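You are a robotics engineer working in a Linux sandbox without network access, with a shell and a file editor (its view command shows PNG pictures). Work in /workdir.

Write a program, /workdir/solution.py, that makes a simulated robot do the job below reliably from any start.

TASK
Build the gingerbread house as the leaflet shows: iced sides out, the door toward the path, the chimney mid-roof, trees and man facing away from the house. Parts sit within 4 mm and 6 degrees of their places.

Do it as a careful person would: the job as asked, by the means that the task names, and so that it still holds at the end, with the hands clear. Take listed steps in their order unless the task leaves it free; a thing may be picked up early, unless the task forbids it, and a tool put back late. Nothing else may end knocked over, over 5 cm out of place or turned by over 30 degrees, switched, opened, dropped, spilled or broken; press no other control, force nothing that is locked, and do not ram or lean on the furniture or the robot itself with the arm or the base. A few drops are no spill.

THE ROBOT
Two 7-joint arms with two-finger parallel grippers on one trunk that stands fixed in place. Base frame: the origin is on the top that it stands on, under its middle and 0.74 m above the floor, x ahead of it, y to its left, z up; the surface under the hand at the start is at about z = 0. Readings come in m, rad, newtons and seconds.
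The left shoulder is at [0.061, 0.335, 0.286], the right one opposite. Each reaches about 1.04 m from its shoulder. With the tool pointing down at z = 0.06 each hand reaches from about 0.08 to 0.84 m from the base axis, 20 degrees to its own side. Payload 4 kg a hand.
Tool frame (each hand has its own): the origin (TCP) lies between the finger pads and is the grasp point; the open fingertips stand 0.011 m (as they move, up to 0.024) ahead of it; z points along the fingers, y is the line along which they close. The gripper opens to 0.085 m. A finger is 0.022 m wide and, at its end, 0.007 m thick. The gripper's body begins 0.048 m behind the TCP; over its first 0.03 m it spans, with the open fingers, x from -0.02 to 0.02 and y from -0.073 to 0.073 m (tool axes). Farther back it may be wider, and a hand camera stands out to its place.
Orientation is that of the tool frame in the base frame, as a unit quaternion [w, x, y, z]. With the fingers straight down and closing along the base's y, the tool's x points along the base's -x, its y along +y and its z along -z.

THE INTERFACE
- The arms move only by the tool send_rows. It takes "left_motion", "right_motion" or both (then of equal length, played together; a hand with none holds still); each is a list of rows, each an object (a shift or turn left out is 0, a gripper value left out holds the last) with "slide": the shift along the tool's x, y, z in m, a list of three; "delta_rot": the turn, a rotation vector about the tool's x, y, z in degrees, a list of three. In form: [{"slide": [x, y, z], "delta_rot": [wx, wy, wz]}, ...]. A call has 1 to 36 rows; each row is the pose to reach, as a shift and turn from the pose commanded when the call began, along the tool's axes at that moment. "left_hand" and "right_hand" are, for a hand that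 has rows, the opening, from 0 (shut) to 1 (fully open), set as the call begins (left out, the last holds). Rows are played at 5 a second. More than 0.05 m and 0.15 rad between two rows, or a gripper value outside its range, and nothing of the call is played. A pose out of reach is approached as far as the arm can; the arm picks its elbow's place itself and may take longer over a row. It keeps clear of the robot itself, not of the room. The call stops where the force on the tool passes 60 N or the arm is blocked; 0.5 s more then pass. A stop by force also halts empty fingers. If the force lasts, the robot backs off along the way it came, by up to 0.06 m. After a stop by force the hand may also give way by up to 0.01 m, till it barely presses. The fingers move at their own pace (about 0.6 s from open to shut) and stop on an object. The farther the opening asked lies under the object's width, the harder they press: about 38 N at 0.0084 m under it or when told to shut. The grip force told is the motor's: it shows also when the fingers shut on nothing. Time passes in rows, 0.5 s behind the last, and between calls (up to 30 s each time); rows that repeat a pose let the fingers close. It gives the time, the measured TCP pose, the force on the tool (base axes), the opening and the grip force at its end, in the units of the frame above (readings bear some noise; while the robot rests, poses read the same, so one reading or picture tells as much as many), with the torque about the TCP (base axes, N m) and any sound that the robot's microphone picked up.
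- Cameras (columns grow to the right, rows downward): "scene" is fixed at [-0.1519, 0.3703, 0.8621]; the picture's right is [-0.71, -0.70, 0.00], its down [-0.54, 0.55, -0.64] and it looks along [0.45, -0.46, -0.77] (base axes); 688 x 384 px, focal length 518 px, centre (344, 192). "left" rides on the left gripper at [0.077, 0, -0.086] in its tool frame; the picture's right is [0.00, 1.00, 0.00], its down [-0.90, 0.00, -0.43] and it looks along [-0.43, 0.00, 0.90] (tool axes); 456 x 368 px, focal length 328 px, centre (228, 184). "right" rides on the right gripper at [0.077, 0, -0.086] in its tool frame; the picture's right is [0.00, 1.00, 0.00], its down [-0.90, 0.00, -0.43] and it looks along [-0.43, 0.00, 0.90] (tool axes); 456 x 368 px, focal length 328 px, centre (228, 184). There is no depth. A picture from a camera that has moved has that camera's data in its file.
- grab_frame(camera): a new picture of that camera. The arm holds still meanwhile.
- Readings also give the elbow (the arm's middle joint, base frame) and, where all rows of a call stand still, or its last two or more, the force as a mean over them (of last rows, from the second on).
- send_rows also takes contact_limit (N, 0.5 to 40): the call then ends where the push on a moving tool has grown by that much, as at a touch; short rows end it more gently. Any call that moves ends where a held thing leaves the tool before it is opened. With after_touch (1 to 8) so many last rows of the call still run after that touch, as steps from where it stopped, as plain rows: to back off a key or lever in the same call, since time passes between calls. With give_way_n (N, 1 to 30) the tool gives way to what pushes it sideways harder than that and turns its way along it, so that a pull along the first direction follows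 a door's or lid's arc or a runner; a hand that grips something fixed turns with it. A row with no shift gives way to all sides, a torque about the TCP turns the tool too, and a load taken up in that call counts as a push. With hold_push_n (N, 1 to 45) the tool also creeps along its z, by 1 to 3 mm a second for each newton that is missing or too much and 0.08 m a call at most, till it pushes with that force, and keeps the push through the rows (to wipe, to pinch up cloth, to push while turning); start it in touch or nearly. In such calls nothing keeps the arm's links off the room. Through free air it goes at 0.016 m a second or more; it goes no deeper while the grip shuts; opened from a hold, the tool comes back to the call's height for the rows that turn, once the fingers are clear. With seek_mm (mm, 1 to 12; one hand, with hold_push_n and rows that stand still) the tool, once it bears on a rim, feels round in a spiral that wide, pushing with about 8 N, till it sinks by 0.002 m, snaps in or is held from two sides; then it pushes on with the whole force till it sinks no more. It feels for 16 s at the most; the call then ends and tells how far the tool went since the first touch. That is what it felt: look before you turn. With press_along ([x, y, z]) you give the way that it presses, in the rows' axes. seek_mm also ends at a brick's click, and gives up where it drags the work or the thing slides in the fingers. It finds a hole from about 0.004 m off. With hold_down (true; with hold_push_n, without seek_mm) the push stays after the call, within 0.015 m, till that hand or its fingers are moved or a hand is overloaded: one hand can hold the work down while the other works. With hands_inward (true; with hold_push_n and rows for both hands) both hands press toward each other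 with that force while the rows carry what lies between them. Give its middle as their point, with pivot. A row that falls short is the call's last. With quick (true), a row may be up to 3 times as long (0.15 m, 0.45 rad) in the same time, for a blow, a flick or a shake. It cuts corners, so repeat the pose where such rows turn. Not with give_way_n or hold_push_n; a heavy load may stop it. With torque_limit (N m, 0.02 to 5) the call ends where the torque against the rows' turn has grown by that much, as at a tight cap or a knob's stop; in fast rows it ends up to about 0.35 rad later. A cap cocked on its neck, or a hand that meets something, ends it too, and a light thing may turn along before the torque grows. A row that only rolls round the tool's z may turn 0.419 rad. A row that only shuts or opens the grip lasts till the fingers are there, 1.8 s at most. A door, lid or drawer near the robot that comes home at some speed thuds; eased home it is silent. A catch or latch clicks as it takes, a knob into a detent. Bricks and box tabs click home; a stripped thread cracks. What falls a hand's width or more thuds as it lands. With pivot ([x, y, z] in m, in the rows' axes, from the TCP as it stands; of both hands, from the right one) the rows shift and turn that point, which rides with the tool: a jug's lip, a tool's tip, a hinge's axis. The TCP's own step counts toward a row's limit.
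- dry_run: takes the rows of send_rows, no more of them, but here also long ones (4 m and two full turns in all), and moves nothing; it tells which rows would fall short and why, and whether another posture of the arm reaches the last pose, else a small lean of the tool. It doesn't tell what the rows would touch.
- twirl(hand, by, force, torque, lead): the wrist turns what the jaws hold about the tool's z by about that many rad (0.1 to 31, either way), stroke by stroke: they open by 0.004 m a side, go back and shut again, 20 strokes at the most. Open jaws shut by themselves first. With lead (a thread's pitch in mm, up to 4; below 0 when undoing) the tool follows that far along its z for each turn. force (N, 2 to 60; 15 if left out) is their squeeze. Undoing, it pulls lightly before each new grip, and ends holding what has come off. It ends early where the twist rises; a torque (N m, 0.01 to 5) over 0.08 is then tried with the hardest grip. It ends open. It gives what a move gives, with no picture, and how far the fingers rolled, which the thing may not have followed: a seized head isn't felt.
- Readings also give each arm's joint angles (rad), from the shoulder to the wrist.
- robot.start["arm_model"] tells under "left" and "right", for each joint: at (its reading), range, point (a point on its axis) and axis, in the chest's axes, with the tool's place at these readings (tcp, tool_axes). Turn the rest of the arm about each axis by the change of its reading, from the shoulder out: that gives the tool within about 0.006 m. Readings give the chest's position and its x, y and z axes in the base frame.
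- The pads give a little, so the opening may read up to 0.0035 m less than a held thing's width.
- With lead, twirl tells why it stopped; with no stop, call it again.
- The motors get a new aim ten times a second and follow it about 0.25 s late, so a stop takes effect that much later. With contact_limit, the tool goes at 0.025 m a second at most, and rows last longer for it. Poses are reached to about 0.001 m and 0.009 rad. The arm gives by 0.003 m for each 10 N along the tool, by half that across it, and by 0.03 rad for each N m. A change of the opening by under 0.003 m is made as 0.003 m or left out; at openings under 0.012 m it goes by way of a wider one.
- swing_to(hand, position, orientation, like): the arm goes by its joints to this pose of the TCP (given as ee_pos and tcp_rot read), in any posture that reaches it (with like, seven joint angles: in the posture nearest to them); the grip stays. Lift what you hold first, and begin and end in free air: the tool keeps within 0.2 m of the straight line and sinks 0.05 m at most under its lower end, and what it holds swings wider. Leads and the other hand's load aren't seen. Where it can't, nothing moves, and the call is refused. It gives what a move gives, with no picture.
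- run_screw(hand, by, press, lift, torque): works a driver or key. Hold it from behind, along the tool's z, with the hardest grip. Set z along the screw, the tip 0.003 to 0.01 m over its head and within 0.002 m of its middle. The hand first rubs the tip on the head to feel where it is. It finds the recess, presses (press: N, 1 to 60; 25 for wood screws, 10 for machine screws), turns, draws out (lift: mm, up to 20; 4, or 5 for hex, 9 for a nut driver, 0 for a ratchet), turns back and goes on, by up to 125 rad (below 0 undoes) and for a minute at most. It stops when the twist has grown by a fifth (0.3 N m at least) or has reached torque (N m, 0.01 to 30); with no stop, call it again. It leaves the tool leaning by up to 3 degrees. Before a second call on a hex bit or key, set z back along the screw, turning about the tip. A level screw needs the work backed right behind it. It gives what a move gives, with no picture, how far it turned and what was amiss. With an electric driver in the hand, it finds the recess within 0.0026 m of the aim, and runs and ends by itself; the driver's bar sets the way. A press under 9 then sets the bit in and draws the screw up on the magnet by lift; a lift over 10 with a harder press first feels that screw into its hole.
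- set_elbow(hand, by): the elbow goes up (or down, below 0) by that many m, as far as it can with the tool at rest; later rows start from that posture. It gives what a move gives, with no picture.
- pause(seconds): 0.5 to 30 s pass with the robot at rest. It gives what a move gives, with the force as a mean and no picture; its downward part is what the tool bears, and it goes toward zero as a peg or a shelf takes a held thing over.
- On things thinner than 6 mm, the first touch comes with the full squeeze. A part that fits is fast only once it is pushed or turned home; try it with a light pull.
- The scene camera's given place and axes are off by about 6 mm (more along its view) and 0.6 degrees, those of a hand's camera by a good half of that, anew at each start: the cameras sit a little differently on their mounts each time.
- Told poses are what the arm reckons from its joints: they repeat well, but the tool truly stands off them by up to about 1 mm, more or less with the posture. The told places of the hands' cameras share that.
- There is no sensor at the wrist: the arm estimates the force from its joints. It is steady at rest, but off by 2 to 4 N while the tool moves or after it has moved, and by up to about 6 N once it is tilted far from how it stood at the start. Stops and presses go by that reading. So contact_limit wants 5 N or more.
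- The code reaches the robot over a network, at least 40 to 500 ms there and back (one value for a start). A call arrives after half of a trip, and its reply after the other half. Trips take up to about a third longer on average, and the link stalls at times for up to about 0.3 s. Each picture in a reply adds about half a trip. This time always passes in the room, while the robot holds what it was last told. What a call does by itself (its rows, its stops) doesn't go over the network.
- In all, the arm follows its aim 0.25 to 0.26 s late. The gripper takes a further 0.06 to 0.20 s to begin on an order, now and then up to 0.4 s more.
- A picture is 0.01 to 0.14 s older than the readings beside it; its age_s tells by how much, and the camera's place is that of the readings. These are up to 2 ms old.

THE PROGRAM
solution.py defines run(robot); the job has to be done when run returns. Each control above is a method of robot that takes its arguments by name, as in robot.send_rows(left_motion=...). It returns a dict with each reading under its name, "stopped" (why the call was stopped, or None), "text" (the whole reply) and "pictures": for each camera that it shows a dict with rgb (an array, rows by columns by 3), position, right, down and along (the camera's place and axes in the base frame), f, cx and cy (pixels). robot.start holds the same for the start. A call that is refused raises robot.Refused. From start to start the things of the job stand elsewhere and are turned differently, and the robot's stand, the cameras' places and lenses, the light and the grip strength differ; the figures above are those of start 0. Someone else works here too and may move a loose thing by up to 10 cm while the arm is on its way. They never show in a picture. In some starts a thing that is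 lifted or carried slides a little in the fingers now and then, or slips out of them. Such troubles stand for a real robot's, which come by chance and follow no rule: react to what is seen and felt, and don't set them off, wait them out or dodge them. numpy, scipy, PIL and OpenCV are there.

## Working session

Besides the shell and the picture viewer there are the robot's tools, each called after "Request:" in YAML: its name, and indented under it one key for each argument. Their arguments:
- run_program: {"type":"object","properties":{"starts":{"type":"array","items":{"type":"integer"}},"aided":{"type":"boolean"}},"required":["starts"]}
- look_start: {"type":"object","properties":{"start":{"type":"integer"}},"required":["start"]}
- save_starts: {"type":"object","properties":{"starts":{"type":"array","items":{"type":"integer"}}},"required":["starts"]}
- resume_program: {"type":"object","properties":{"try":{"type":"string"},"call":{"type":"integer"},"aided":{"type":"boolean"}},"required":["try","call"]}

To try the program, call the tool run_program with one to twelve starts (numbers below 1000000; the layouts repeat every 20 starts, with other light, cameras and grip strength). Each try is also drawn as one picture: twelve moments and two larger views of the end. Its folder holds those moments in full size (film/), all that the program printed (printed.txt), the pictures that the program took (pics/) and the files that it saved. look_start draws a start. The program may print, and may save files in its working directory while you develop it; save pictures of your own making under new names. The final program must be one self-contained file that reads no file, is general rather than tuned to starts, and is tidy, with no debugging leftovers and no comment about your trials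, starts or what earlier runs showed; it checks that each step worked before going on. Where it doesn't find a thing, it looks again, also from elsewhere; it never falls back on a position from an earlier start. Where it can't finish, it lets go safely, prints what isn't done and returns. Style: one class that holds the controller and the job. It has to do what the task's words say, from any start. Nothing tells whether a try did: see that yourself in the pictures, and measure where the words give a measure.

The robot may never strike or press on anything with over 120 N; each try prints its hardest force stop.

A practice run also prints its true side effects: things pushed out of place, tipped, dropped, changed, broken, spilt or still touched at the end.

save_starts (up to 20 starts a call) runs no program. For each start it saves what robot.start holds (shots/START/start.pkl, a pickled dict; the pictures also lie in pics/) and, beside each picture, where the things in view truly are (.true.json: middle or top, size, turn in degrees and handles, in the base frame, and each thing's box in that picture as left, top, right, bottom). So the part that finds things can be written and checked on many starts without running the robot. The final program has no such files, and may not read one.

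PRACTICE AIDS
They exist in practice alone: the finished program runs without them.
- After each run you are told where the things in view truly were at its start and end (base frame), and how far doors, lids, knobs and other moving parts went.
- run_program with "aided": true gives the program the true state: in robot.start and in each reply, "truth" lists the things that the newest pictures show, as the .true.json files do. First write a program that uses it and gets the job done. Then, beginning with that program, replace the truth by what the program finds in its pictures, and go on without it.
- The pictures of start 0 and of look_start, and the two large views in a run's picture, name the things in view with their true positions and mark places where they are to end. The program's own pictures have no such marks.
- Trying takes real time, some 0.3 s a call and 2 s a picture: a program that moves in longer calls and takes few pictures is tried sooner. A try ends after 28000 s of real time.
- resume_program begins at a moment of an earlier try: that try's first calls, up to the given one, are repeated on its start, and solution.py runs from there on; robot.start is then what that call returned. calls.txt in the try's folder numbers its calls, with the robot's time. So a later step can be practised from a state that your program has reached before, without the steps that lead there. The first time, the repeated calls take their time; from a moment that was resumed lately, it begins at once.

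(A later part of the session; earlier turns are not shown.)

```bash
cd /workdir; ls; ls dev runs; cat dev/base.py dev/kin.py dev/xlib.py
```

```text
dev
pics
runs
shots
solution.py
start0
view
dev:
anom.py
base.py
cal0.pkl
calib0.py
calib1.py
col.py
ex1.py
ex10.py
ex11.py
ex12.py
ex13.py
ex2.py
ex3.py
ex4.py
ex5.py
ex6.py
ex7.py
ex8.py
ex9.py
gs.py
kin.py
mont.py
rect.py
show.py
t1.py
t2.py
xlib.py

runs:
002_start14
003_start0
004_start0
005_start0
006_start0
007_start0
007_start3
007_start9
008_start14
008_start17
008_start3
008_start9
009_start1
009_start3
010_start22
010_start24
010_start25
010_start26
010_start27
010_start28
010_start29
010_start30
011_start24
011_start25
011_start26
011_start30
012_start24
012_start25
012_start26
012_start30
013_start24
013_start25
013_start26
014_start0
015_start0
import numpy as np, pickle, time
from scipy.spatial.transform import Rotation as Rot
def unit(v):
    v=np.asarray(v,float); return v/np.linalg.norm(v)
def Rz(d): return Rot.from_euler('z',d,degrees=True).as_matrix()
def Ry(d): return Rot.from_euler('y',d,degrees=True).as_matrix()
def Rx(d): return Rot.from_euler('x',d,degrees=True).as_matrix()
DOWN=np.diag([-1.,1,-1])
CAMP=np.array([0.077,0,-0.086])
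CAMR=np.array([[0,1,0],[-0.9026,0,-0.4305],[-0.4305,0,0.9026]]).T
class B:
    def __init__(s,robot):
        s.r=robot; s.last=robot.start; s.n=0; s.shots=[]
    def pose(s,h):
        q=s.last[h+'_tcp_rot']
        return np.array(s.last[h+'_ee_pos']),Rot.from_quat([q[1],q[2],q[3],q[0]]).as_matrix()
    def rows(s,h,p,R,step=0.04,ang=0.13):
        p0,R0=s.pose(h)
        d=R0.T@(np.asarray(p)-p0); w=Rot.from_matrix(R0.T@R).as_rotvec()
        n=int(max(1,np.ceil(np.linalg.norm(d)/step),np.ceil(np.linalg.norm(w)/ang)))
        return [{'slide':list(map(float,d*(i+1)/n)),'delta_rot':list(map(float,np.degrees(w)*(i+1)/n))} for i in range(n)]
    def go(s,h,p,R,grip=None,step=0.04,**k):
        while True:
            rows=s.rows(h,p,R,step)
            a={h+'_motion':rows[:36]}
            if grip is not None: a[h+'_hand']=grip
            s.last=s.r.send_rows(**a,**k)
            if len(rows)<=36 or s.last['stopped']: break
        p1,R1=s.pose(h)
        print('go',h,np.round(p,4),'err',np.round((p1-p)*1000,1),round(np.degrees(Rot.from_matrix(R1.T@R).magnitude()),2),s.last['stopped'],'F',s.last[h+'_wrist_force'],'w',s.last[h+'_gripper_width'],'q',s.last[h+'_joint angles'],list(s.last.get('pictures',{})))
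        return s.last
    def shot(s,h,tag=''):
        r=s.r.grab_frame(camera=h)
        pic=r['pictures'][h]
        s.shots.append(dict(tag=tag,cam=h,pic=pic,pose=s.pose(h) if h!='scene' else None,truth=r.get('truth')))
        return r
    def look(s,h,target,dist,R,tag=''):
        along=R@CAMR[:,2]
        cam=np.asarray(target)-dist*along
        s.go(h,cam-R@CAMP,R)
        return s.shot(h,tag)
    def save(s):
        pickle.dump(s.shots,open('shots.pkl','wb'))
def rotv(w):
    a=np.sqrt(w@w)
    K=np.array([[0,-w[2],w[1]],[w[2],0,-w[0]],[-w[1],w[0],0]])
    if a<1e-9: return np.eye(3)+K
    return np.eye(3)+np.sin(a)/a*K+(1-np.cos(a))/a**2*K@K
class Arm:
    def __init__(s,start,h):
        m=start['arm_model'][h]; C=np.array(start['chest axes']).T; o=np.array(start['chest position'])
        s.at=np.array(m['at']); s.lim=np.array(m['range'])
        s.pt=np.array(m['point'])@C.T+o; s.ax=np.array(m['axis'])@C.T; s.ax/=np.linalg.norm(s.ax,axis=1)[:,None]
        s.tcp=C@m['tcp']+o; s.R=C@Rot.from_matrix(np.array(m['tool_axes']).T).as_matrix(); s.sg=1 if h=='left' else -1
    def fk(s,q):
        R=np.eye(3); t=np.zeros(3); P=[];A=[]
        for i in range(7):
            P.append(R@s.pt[i]+t); A.append(R@s.ax[i])
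            M=rotv(s.ax[i]*(q[i]-s.at[i])); t=t+R@(s.pt[i]-M@s.pt[i]); R=R@M
        return R@s.tcp+t,R@s.R,np.array(P),np.array(A)
    def solve(s,p,R,q,free):
        q=np.array(q,float)
        for it in range(60):
            p1,R1,P,A=s.fk(q)
            e=np.r_[p-p1,0.3*Rot.from_matrix(R@R1.T).as_rotvec()]
            if e@e<1e-8: return q
            J=np.vstack([np.cross(A,p1-P).T,0.3*A.T])[:,free]
            d=J.T@np.linalg.solve(J@J.T+1e-4*np.eye(6),e)
            q[free]+=d*min(1,0.5/abs(d).max())
        return None
    def ik(s,p,R):
        w=p-0.31*R[:,2]-s.pt[1]; az=np.arctan2(w[1],w[0]); best=None
        for q3 in (0,-0.35,0.35,-0.7,0.7,-1.05,1.05):
            q=np.array([-s.sg*az,0.5,q3,1.7,0,1.0,0])
            p1,R1,P,A=s.fk(q)
            q[6]=np.arctan2(np.cross(R1[:,0],R[:,0])@A[6],R1[:,0]@R[:,0])
            q=s.solve(p,R,q,[0,1,3,4,5,6])
            if q is None: continue
            q=(q+np.pi)%(2*np.pi)-np.pi
            m=np.minimum(q-s.lim[:,0],s.lim[:,1]-q)
            c=0.3*q3**2+0.1*q[4]**2+20*(np.maximum(0.35-m,0)**2).sum()+(100 if m.min()<0.03 else 0)
            if best is None or c<best[0]: best=(c,q)
        return best
def quat(R):
    q=Rot.from_matrix(R).as_quat(); return [float(q[3]),float(q[0]),float(q[1]),float(q[2])]
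def T(R=np.eye(3),p=(0,0,0)):
    M=np.eye(4); M[:3,:3]=R; M[:3,3]=p; return M
def up(M,dz): return T(p=(0,0,dz))@M
inv=np.linalg.inv
class X(B):
    def __init__(s,robot):
        B.__init__(s,robot); s.A={h:Arm(robot.start,h) for h in('left','right')}; s.cmd={h:T(*s.pose(h)[::-1]) for h in s.A}
    def now(s,h): return T(*s.pose(h)[::-1])
    def play(s,h,poses,**k):
        while poses:
            I=inv(s.cmd[h]); rows=[]
            for M in poses[:36]:
                D=I@M; w=Rot.from_matrix(D[:3,:3]).as_rotvec(degrees=True)
                if np.linalg.norm(w)>170: break
                rows.append({'slide':D[:3,3].tolist(),'delta_rot':w.tolist()})
            s.last=s.r.send_rows(**{h+'_motion':rows},**k)
            s.cmd[h]=poses[len(rows)-1]; poses=poses[len(rows):]
            e=(s.now(h)-s.cmd[h])[:3,3]*1000
            if s.last['stopped'] or np.linalg.norm(e)>3:
                print('  STOP',s.last['t'],s.last['stopped'],e.round(1),s.last[h+'_wrist_force'],s.last[h+'_joint angles'],s.last[h+'_gripper_width']); s.cmd[h]=s.now(h); return False
            extra=[l for l in s.last['text'].split('\n') if not l.startswith(('left','right','chest','t:'))]
            if extra: print('  EXTRA',extra)
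        return True
    def line(s,h,M,step=0.015,**k):
        M0=s.cmd[h]; w=Rot.from_matrix(M0[:3,:3].T@M[:3,:3]).as_rotvec(); d=M[:3,3]-M0[:3,3]
        n=int(max(1,np.ceil(np.linalg.norm(d)/step),np.ceil(np.linalg.norm(w)/0.1)))
        return s.play(h,[T(M0[:3,:3]@rotv(w*t),M0[:3,3]+d*t) for t in np.arange(1,n+1)/n],**k)
    def cross(s,h,M):
        a=s.A[h]; q0=np.array(s.last[h+'_joint angles']); q1=a.ik(M[:3,3],M[:3,:3])[1]; M0=s.cmd[h]
        F=lambda t:T(*a.fk(q0+t*(q1-q0))[1::-1])
        ts=np.linspace(0,1,21); P=[F(t) for t in ts]
        L=max(max(np.linalg.norm(x[:3,3]-y[:3,3])/0.035,Rot.from_matrix(x[:3,:3].T@y[:3,:3]).magnitude()/0.125) for x,y in zip(P,P[1:]))*20
        n=int(L)+2; out=[]; E0=inv(P[0])@M0
        for t in np.arange(1,n+1)/n:
            Q=F(t)@T(rotv(Rot.from_matrix(E0[:3,:3]).as_rotvec()*(1-t)),E0[:3,3]*(1-t)); Q[2,3]=M0[2,3]+t*(M[2,3]-M0[2,3]); out.append(Q)
        out[-1]=M
        ok=s.play(h,out); print('  cross',h,q1.round(2),s.last[h+'_joint angles']); return ok
    def swing(s,h,M):
        q=s.A[h].ik(M[:3,3],M[:3,:3])[1]
        s.last=s.r.swing_to(hand=h,position=M[:3,3].tolist(),orientation=quat(M[:3,:3]),like=q.tolist()); s.cmd[h]=M
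    def grip(s,h,w): s.play(h,[s.cmd[h]],**{h+'_hand':w/0.085})
    def snap(s,h,tag):
        r=s.shot(h,tag); s.shots[-1].update(w=s.last[h+'_gripper_width'],t=s.last['t']); return r['truth']
PARK={'left':T(Rz(130)@DOWN,(0.27,0.5,0.3)),'right':T(Rz(-130)@DOWN,(0.27,-0.5,0.3))}
def run(robot):
    b=X(robot)
    try: job(b)
    finally: b.save()
def job(b):
```

```bash
cd /workdir; cat dev/ex8.py; cat dev/show.py; cat dev/mont.py
```

```text
    import sys; sys.stdout=open('log.txt','w',buffering=1)
    b.swing('right',PARK['right'])
    def camera(h,tgt,dist,yaw,tilt):
        R=Rz(yaw)@Ry(tilt)@DOWN; return T(R,np.array(tgt)-dist*R@CAMR[:,2]-R@CAMP)
    seen={}
    def note(tr):
        for t in tr:
            seen[t['name'].replace('gingerbread ',''),tuple(t['centre'])]=t
    for h,sg in(('left',1),('right',-1)):
        b.swing(h,camera(h,(0.32,sg*0.22,0.02),0.36,sg*25,0)); note(b.snap(h,'survey'))
        b.swing(h,camera(h,(0.32,sg*0.2,0.02),0.36,sg*90,0)); note(b.snap(h,'survey'))
        b.swing(h,camera(h,(0.32,sg*0.02,0.02),0.3,sg*90,10)); note(b.snap(h,'survey'))
        b.swing(h,camera(h,(0.32,sg*0.02,0.02),0.24,sg*180,10)); note(b.snap(h,'survey'))
        b.swing(h,camera(h,(0.32,sg*0.02,0.02),0.24,sg*0,10)); note(b.snap(h,'survey'))
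        b.swing(h,PARK[h])
    def get(n): return sorted([t for (k,_),t in seen.items() if k==n],key=lambda t:t['centre'][0])
    def posof(n,t):
        c=np.array(t['centre']); R=Rz(t['yaw'])
        if n=='roof': return T(R@Rx(-90),[*(c+R@[0,-0.036,0])[:2],0.015])
        return T(R,[c[0],c[1],0.012])
    cb=get('cake board')[0]; C=T(Rz(cb['yaw']),[*cb['centre'][:2],0.022])
    W=get('wall'); RF=get('roof'); TR=get('tree')
    def roof(sg): return T(Rz(90*sg),(0,0.031,0.1))@T(Rx(-52))@T(p=(0,-0.003,-0.0715))
    steps=[('wall',W[1],T(Rz(90),(0.038,0.031,0))),('wall',W[0],T(Rz(-90),(-0.038,0.031,0))),
      ('door gable',get('door gable')[0],T(p=(0,-0.009,0))),('window gable',get('window gable')[0],T(Rz(180),(0,0.071,0))),
      ('roof',RF[0],roof(1)),('roof',RF[1],roof(-1)),('chimney',get('chimney')[0],T(p=(0,0.031,0.096))),
      ('tree',TR[0],T(p=(-0.072,-0.0512,0))),('tree',TR[1],T(p=(0.072,-0.0518,0))),('man',get('man')[0],T(p=(0.03,-0.0815,0)))]
    active=None
    for n,t,G in steps:
        if t['tilt']:
            if active: b.swing(active,PARK[active])
            active='right'
            for yaw in (-60,-120,-180): b.swing('right',camera('right',t['centre'],0.22,yaw,10)); b.snap('right','lying')
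            b.swing(active,PARK[active])
            continue
        P=posof(n,t); G=C@G
        if n=='roof': gs=[T(Rx(-90)@Rz(a),(0,-0.028,0.034)) for a in (0,90,180,270)]
        else:
            hh={'wall':0.063,'tree':0.062,'man':0.061,'chimney':0.044}.get(n,0.096)
            gs=[T(Rz(a)@DOWN,(0,0,hh)) for a in(0,180)]
        best=None
        for h in b.A:
            for g in gs:
                r=[b.A[h].ik(M[:3,3],M[:3,:3]) for M in (P@g,G@g,up(G@g,0.08),up(P@g,0.08))]
                if any(x is None for x in r): continue
                c=sum(x[0] for x in r)+0.1*np.abs(r[0][1]-r[1][1]).sum()+(5 if (P@g@[0.1,0,0,1])[0]>0.49 else 0)+(0.2 if (P[1,3]>0)!=(h=='left') else 0)+(2 if n=='roof' and (G@g)[2,0]<-0.1 else 0)
                if best is None or c<best[0]: best=(c,h,g)
        c,h,g=best; print(n,t['centre'],h,round(c,2),b.last['t'])
        if active and active!=h: b.swing(active,PARK[active])
        active=h
        th={'roof':0.019,'chimney':0.024}.get(n,0.006)
        H=0.125 if n in('wall','door gable','window gable') else 0.15
        Hs=max((P@g)[2,3]+H-0.012,(G@g)[2,3]+0.06)
        at=lambda M,z:up(M,z-M[2,3])
        b.swing(h,at(P@g,Hs)); b.line(h,up(P@g,0.07),**{h+'_hand':(th+0.022)/0.085})
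        tr=b.snap(h,'hover '+n)
        k=min([x for x in tr if x['name']==t['name']] or [t],key=lambda x:np.linalg.norm(np.subtract(x['centre'],t['centre'])))
        if k['centre']!=t['centre']: print('  MOVED',t['centre'],k['centre'],k['yaw']); P=posof(n,k); b.line(h,up(P@g,0.07))
        b.line(h,P@g,0.01,contact_limit=8); b.play(h,[b.cmd[h]]*3,**{h+'_hand':{'roof':15.5,'chimney':21}.get(n,4.5)/85}); print('  w',b.last[h+'_gripper_width'],b.last[h+'_gripper_force'],b.last[h+'_wrist_force'])
        def held(tag):
            tr=b.snap(h,tag+' '+n); e=b.now(h)@inv(g); hh={'wall':0.0315,'tree':0.033,'man':0.030,'chimney':0.021}.get(n,0.05)
            for x in tr:
                if x['name']=='cake board' and np.linalg.norm(np.subtract(x['centre'],cb['centre']))>0.0015: print('  CAKE',x['centre'],x['yaw'],cb['centre'])
            c=(e@([0,0,hh,1] if n!='roof' else [0,-0.008,0.036,1]))[:3]
            k=min([x for x in tr if x['name']==t['name']] or [t],key=lambda x:np.linalg.norm(x['centre']-c))
            print('  ',tag,b.last['t'],((k['centre']-c)*1000).round(1),k['yaw'],k['tilt'],k['foot_top_z'],'w',b.last[h+'_gripper_width'],b.last[h+'_wrist_force'])
        b.line(h,up(P@g,0.02),0.006); b.line(h,at(P@g,Hs)); held('lifted')
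        b.cross(h,at(G@g,Hs))
        e={'wall':0.016,'roof':0.02,'chimney':0.02,'tree':0.016,'man':0.016}.get(n,0.07)
        b.line(h,up(G@g,e)); held('over')
        b.line(h,up(G@g,-0.001),0.003,contact_limit=6); print('  seat',((b.now(h)-G@g)[:3,3]*1000).round(1),b.last[h+'_wrist_force'])
        b.grip(h,th+0.012); b.line(h,b.cmd[h]@T(p=(0,0,-0.05)),0.01); held('released'); b.line(h,at(b.cmd[h],Hs))
    b.swing(active,PARK[active])
    h='left'
    for yaw in (20,160): b.swing(h,camera(h,(0.33,0.02,0.08),0.3,yaw,-10)); b.snap(h,'end')
import pickle,cv2,sys
from dev.mont import mont
S=pickle.load(open(sys.argv[1]+'/shots.pkl','rb'))
idx=eval(sys.argv[2]) if len(sys.argv)>2 else range(len(S))
cv2.imwrite('view/a.png',mont([S[i]['pic']['rgb'][...,::-1].copy() for i in idx],int(sys.argv[3]) if len(sys.argv)>3 else 4,float(sys.argv[4]) if len(sys.argv)>4 else 1,[f"{i} {S[i]['tag']}" for i in idx]))
import cv2, numpy as np, sys
def mont(files, cols, scale=1.0, labels=None):
    ims=[cv2.imread(f) if isinstance(f,str) else f for f in files]
    if scale!=1: ims=[cv2.resize(i,None,fx=scale,fy=scale,interpolation=cv2.INTER_CUBIC) for i in ims]
    h=max(i.shape[0] for i in ims); w=max(i.shape[1] for i in ims)
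    rows=(len(ims)+cols-1)//cols
    out=np.zeros((rows*h,cols*w,3),np.uint8)
    for k,i in enumerate(ims):
        r,c=divmod(k,cols); out[r*h:r*h+i.shape[0],c*w:c*w+i.shape[1]]=i
        if labels: cv2.putText(out,str(labels[k]),(c*w+5,r*h+20),0,0.6,(0,255,0),2)
    return out
if __name__=='__main__':
    o=sys.argv[1]; cols=int(sys.argv[2]); sc=float(sys.argv[3]); fs=sys.argv[4:]
    cv2.imwrite(o,mont(fs,cols,sc,[f.split('/')[-1] if 'shots' not in f else f.split('/')[1] for f in fs]))
```

```bash
cd /workdir; python3 -m dev.show runs/010_start27 "range(10)" 4 1; python3 - <<'E'
import pickle
S=pickle.load(open('runs/010_start27/shots.pkl','rb'))
print(len(S)); 
print({k:(v if k!='rgb' else v.shape) for k,v in S[0]['pic'].items()})
for t in S[3]['truth']: print(t)
print([ (i,s['tag']) for i,s in enumerate(S)])
E
```

```text
52
{'position': array([0.1798, 0.1535, 0.3455]), 'right': array([-0.4231,  0.906 , -0.0012]), 'down': array([0.818 , 0.3825, 0.4297]), 'along': array([ 0.3898,  0.1808, -0.903 ]), 'f': 327.9, 'cx': 228.0, 'cy': 184.0, 'age_s': 0.048, 'rgb': (368, 456, 3)}
{'name': 'cake board', 'centre': [0.36, 0.042, 0.022], 'size': [0.2, 0.2, 0.019], 'yaw': -6.0, 'tilt': 0, 'foot_top_z': [0.012, 0.031]}
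{'name': 'gingerbread wall', 'centre': [0.228, 0.221, 0.044], 'size': [0.11, 0.006, 0.063], 'yaw': -90.0, 'tilt': 0, 'foot_top_z': [0.012, 0.075]}
{'name': 'gingerbread wall', 'centre': [0.288, 0.221, 0.044], 'size': [0.11, 0.006, 0.063], 'yaw': -90.0, 'tilt': 0, 'foot_top_z': [0.012, 0.075]}
{'name': 'gingerbread door gable', 'centre': [0.353, 0.227, 0.062], 'size': [0.121, 0.006, 0.1], 'yaw': -90.0, 'tilt': 0, 'foot_top_z': [0.012, 0.112]}
{'name': 'gingerbread window gable', 'centre': [0.423, 0.227, 0.062], 'size': [0.121, 0.006, 0.1], 'yaw': -90.0, 'tilt': 0, 'foot_top_z': [0.012, 0.112]}
{'name': 'gingerbread roof', 'centre': [0.325, -0.158, 0.023], 'size': [0.116, 0.072, 0.022], 'yaw': -90.0, 'tilt': 0, 'foot_top_z': [0.012, 0.034], 'handles': [[0.323, -0.158, 0.026]]}
{'name': 'gingerbread roof', 'centre': [0.434, -0.184, 0.023], 'size': [0.116, 0.072, 0.022], 'yaw': -92.0, 'tilt': 0, 'foot_top_z': [0.012, 0.034], 'handles': [[0.432, -0.184, 0.026]]}
{'name': 'gingerbread chimney', 'centre': [0.452, -0.291, 0.033], 'size': [0.03, 0.024, 0.042], 'yaw': -177.0, 'tilt': 0, 'foot_top_z': [0.012, 0.054]}
{'name': 'gingerbread tree', 'centre': [0.245, -0.114, 0.045], 'size': [0.04, 0.006, 0.066], 'yaw': -90.0, 'tilt': 0, 'foot_top_z': [0.012, 0.078]}
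{'name': 'gingerbread man', 'centre': [0.246, -0.181, 0.042], 'size': [0.039, 0.006, 0.06], 'yaw': -90.0, 'tilt': 0, 'foot_top_z': [0.012, 0.073]}
{'name': 'gingerbread tree', 'centre': [0.246, -0.249, 0.045], 'size': [0.04, 0.006, 0.066], 'yaw': -90.0, 'tilt': 0, 'foot_top_z': [0.012, 0.078]}
{'name': 'parts board', 'centre': [0.324, 0.032, 0.011], 'size': [0.66, 0.3, 0.022], 'yaw': -90.0, 'tilt': 0, 'foot_top_z': [0.0, 0.022]}
{'name': 'leaflet', 'centre': [0.6, -0.175, 0.133], 'size': [0.42, 0.193, 0.265], 'yaw': -90.0, 'tilt': 0, 'foot_top_z': [0.0, 0.265]}
{'name': 'yellow t-shirt', 'centre': [0.624, 0.186, 0.035], 'corners': [[0.721, 0.183, 0.031], [0.606, 0.309, 0.005], [0.509, 0.216, 0.003], [0.675, 0.1, 0.059]], 'top_z': 0.103, 'own_corners': [[0.648, 0.126, 0.001], [0.601, 0.177, 0.001], [0.635, 0.292, 0.001], [0.663, 0.21, 0.001]], 'lies_open': 0.17, 'neck': [0.645, 0.202, 0.077]}
[(0, 'survey'), (1, 'survey'), (2, 'survey'), (3, 'survey'), (4, 'survey'), (5, 'survey'), (6, 'survey'), (7, 'survey'), (8, 'survey'), (9, 'survey'), (10, 'hover wall'), (11, 'lifted wall'), (12, 'over wall'), (13, 'released wall'), (14, 'hover wall'), (15, 'lifted wall'), (16, 'over wall'), (17, 'released wall'), (18, 'hover door gable'), (19, 'lifted door gable'), (20, 'over door gable'), (21, 'released door gable'), (22, 'hover window gable'), (23, 'lifted window gable'), (24, 'over window gable'), (25, 'released window gable'), (26, 'hover roof'), (27, 'lifted roof'), (28, 'over roof'), (29, 'released roof'), (30, 'hover roof'), (31, 'lifted roof'), (32, 'over roof'), (33, 'released roof'), (34, 'hover chimney'), (35, 'lifted chimney'), (36, 'over chimney'), (37, 'released chimney'), (38, 'hover tree'), (39, 'lifted tree'), (40, 'over tree'), (41, 'released tree'), (42, 'hover tree'),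 (43, 'lifted tree'), (44, 'over tree'), (45, 'released tree'), (46, 'hover man'), (47, 'lifted man'), (48, 'over man'), (49, 'released man'), (50, 'end'), (51, 'end')]
```

View /workdir/view/a.png

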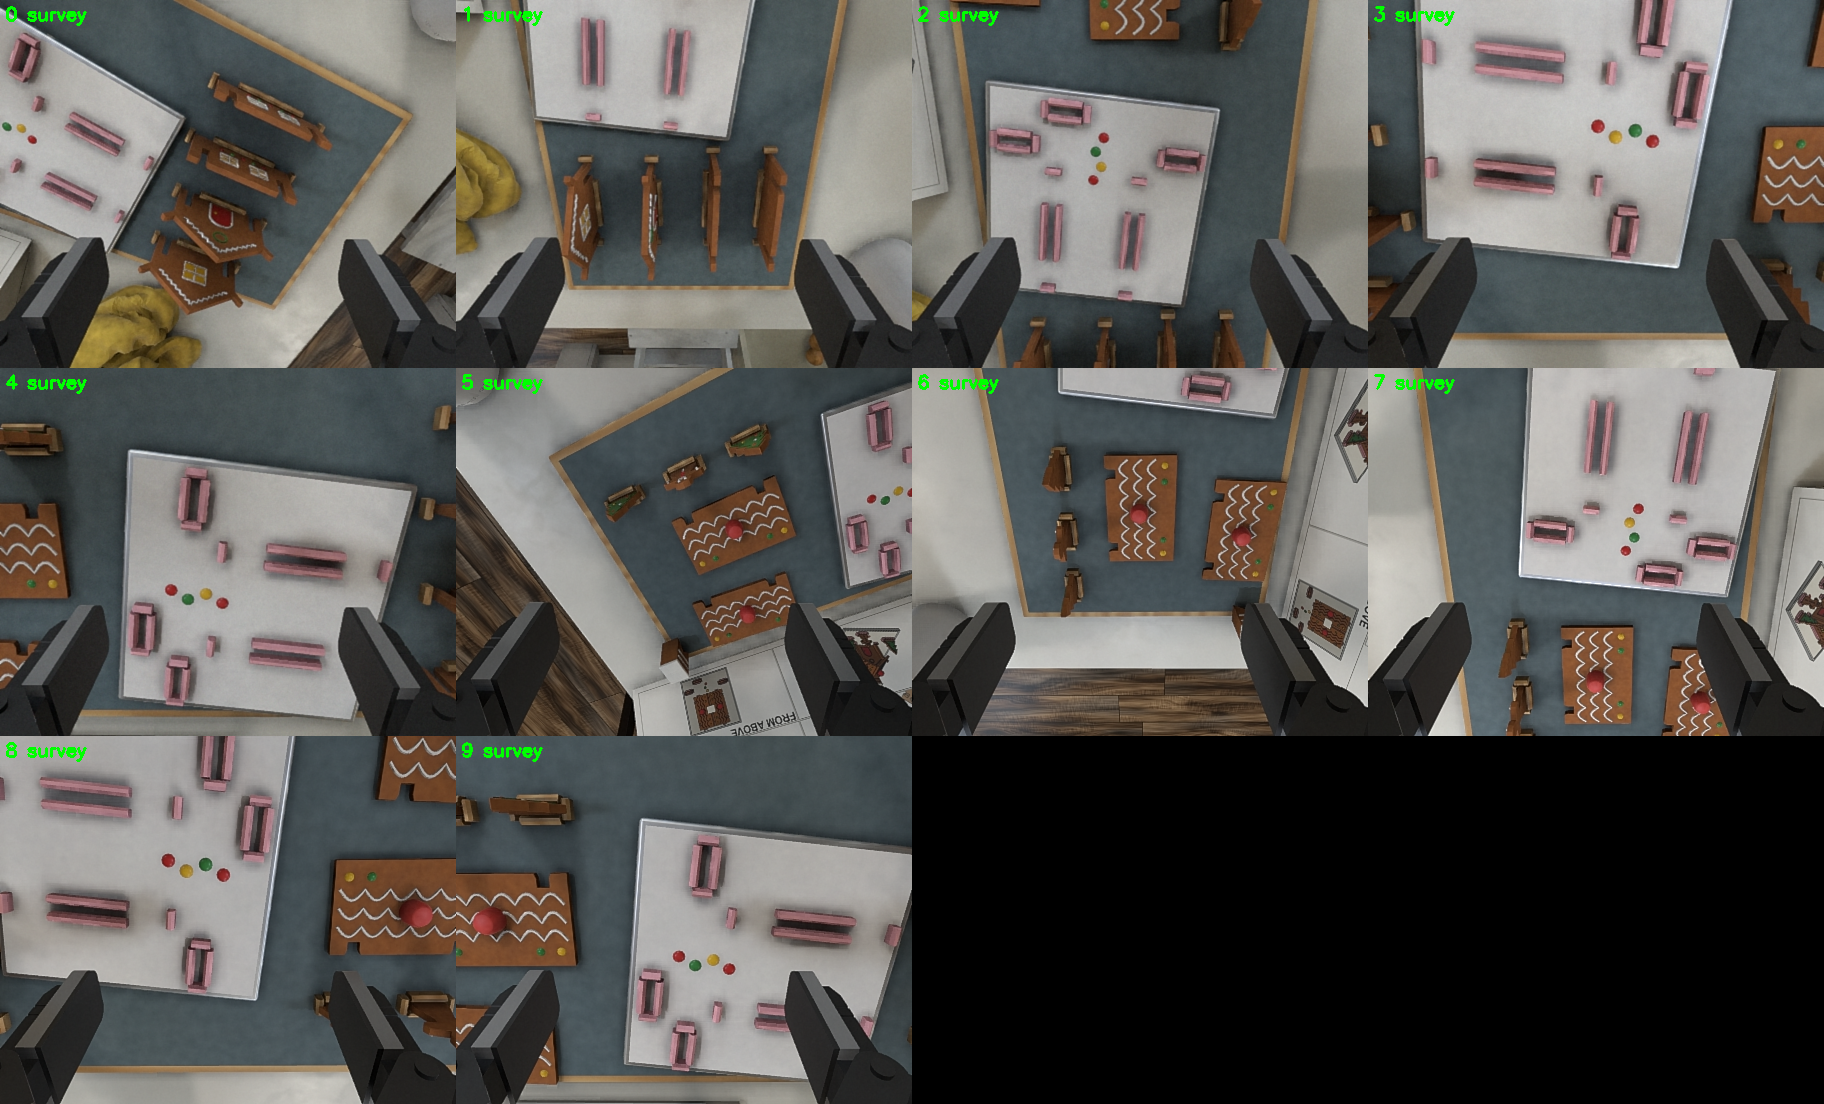

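```bash
cd /workdir; python3 -m dev.show runs/010_start27 "[10,11,12,13,18,19,20,21,26,27,28,29,34,35,36,37,38,39,40,41,46,48,50,51]" 4 1; cat dev/col.py | head -60
```

```text
import pickle,cv2,numpy as np,glob
from dev.mont import mont
out=[];lab=[];H=[]
for d in sorted(glob.glob('runs/010_*'))+['runs/009_start1','runs/009_start3']:
    S=pickle.load(open(d+'/shots.pkl','rb'))
    for i in (2,7):
        rgb=S[i]['pic']['rgb']; out.append(rgb[...,::-1].copy()); lab.append(d[-7:]+S[i]['cam'])
        f=rgb.reshape(-1,3).astype(float); g=f.min(1); w=np.median(f[g>np.percentile(g,85)],0)
        ws=[]
        for s in S:
            if s['cam']==S[i]['cam']:
                f=s['pic']['rgb'].reshape(-1,3).astype(float); g=f.min(1); ws.append(np.median(f[g>np.percentile(g,90)],0))
        ws=np.array(ws); r=np.log(ws[:,[0,2]]/ws[:,[1]])
        print(lab[-1],w,'G range',ws[:,1].min(),ws[:,1].max(),'ratio',r.mean(0).round(2),r.std(0).round(3))
cv2.imwrite('view/a.png',mont(out,5,0.8,lab))
```

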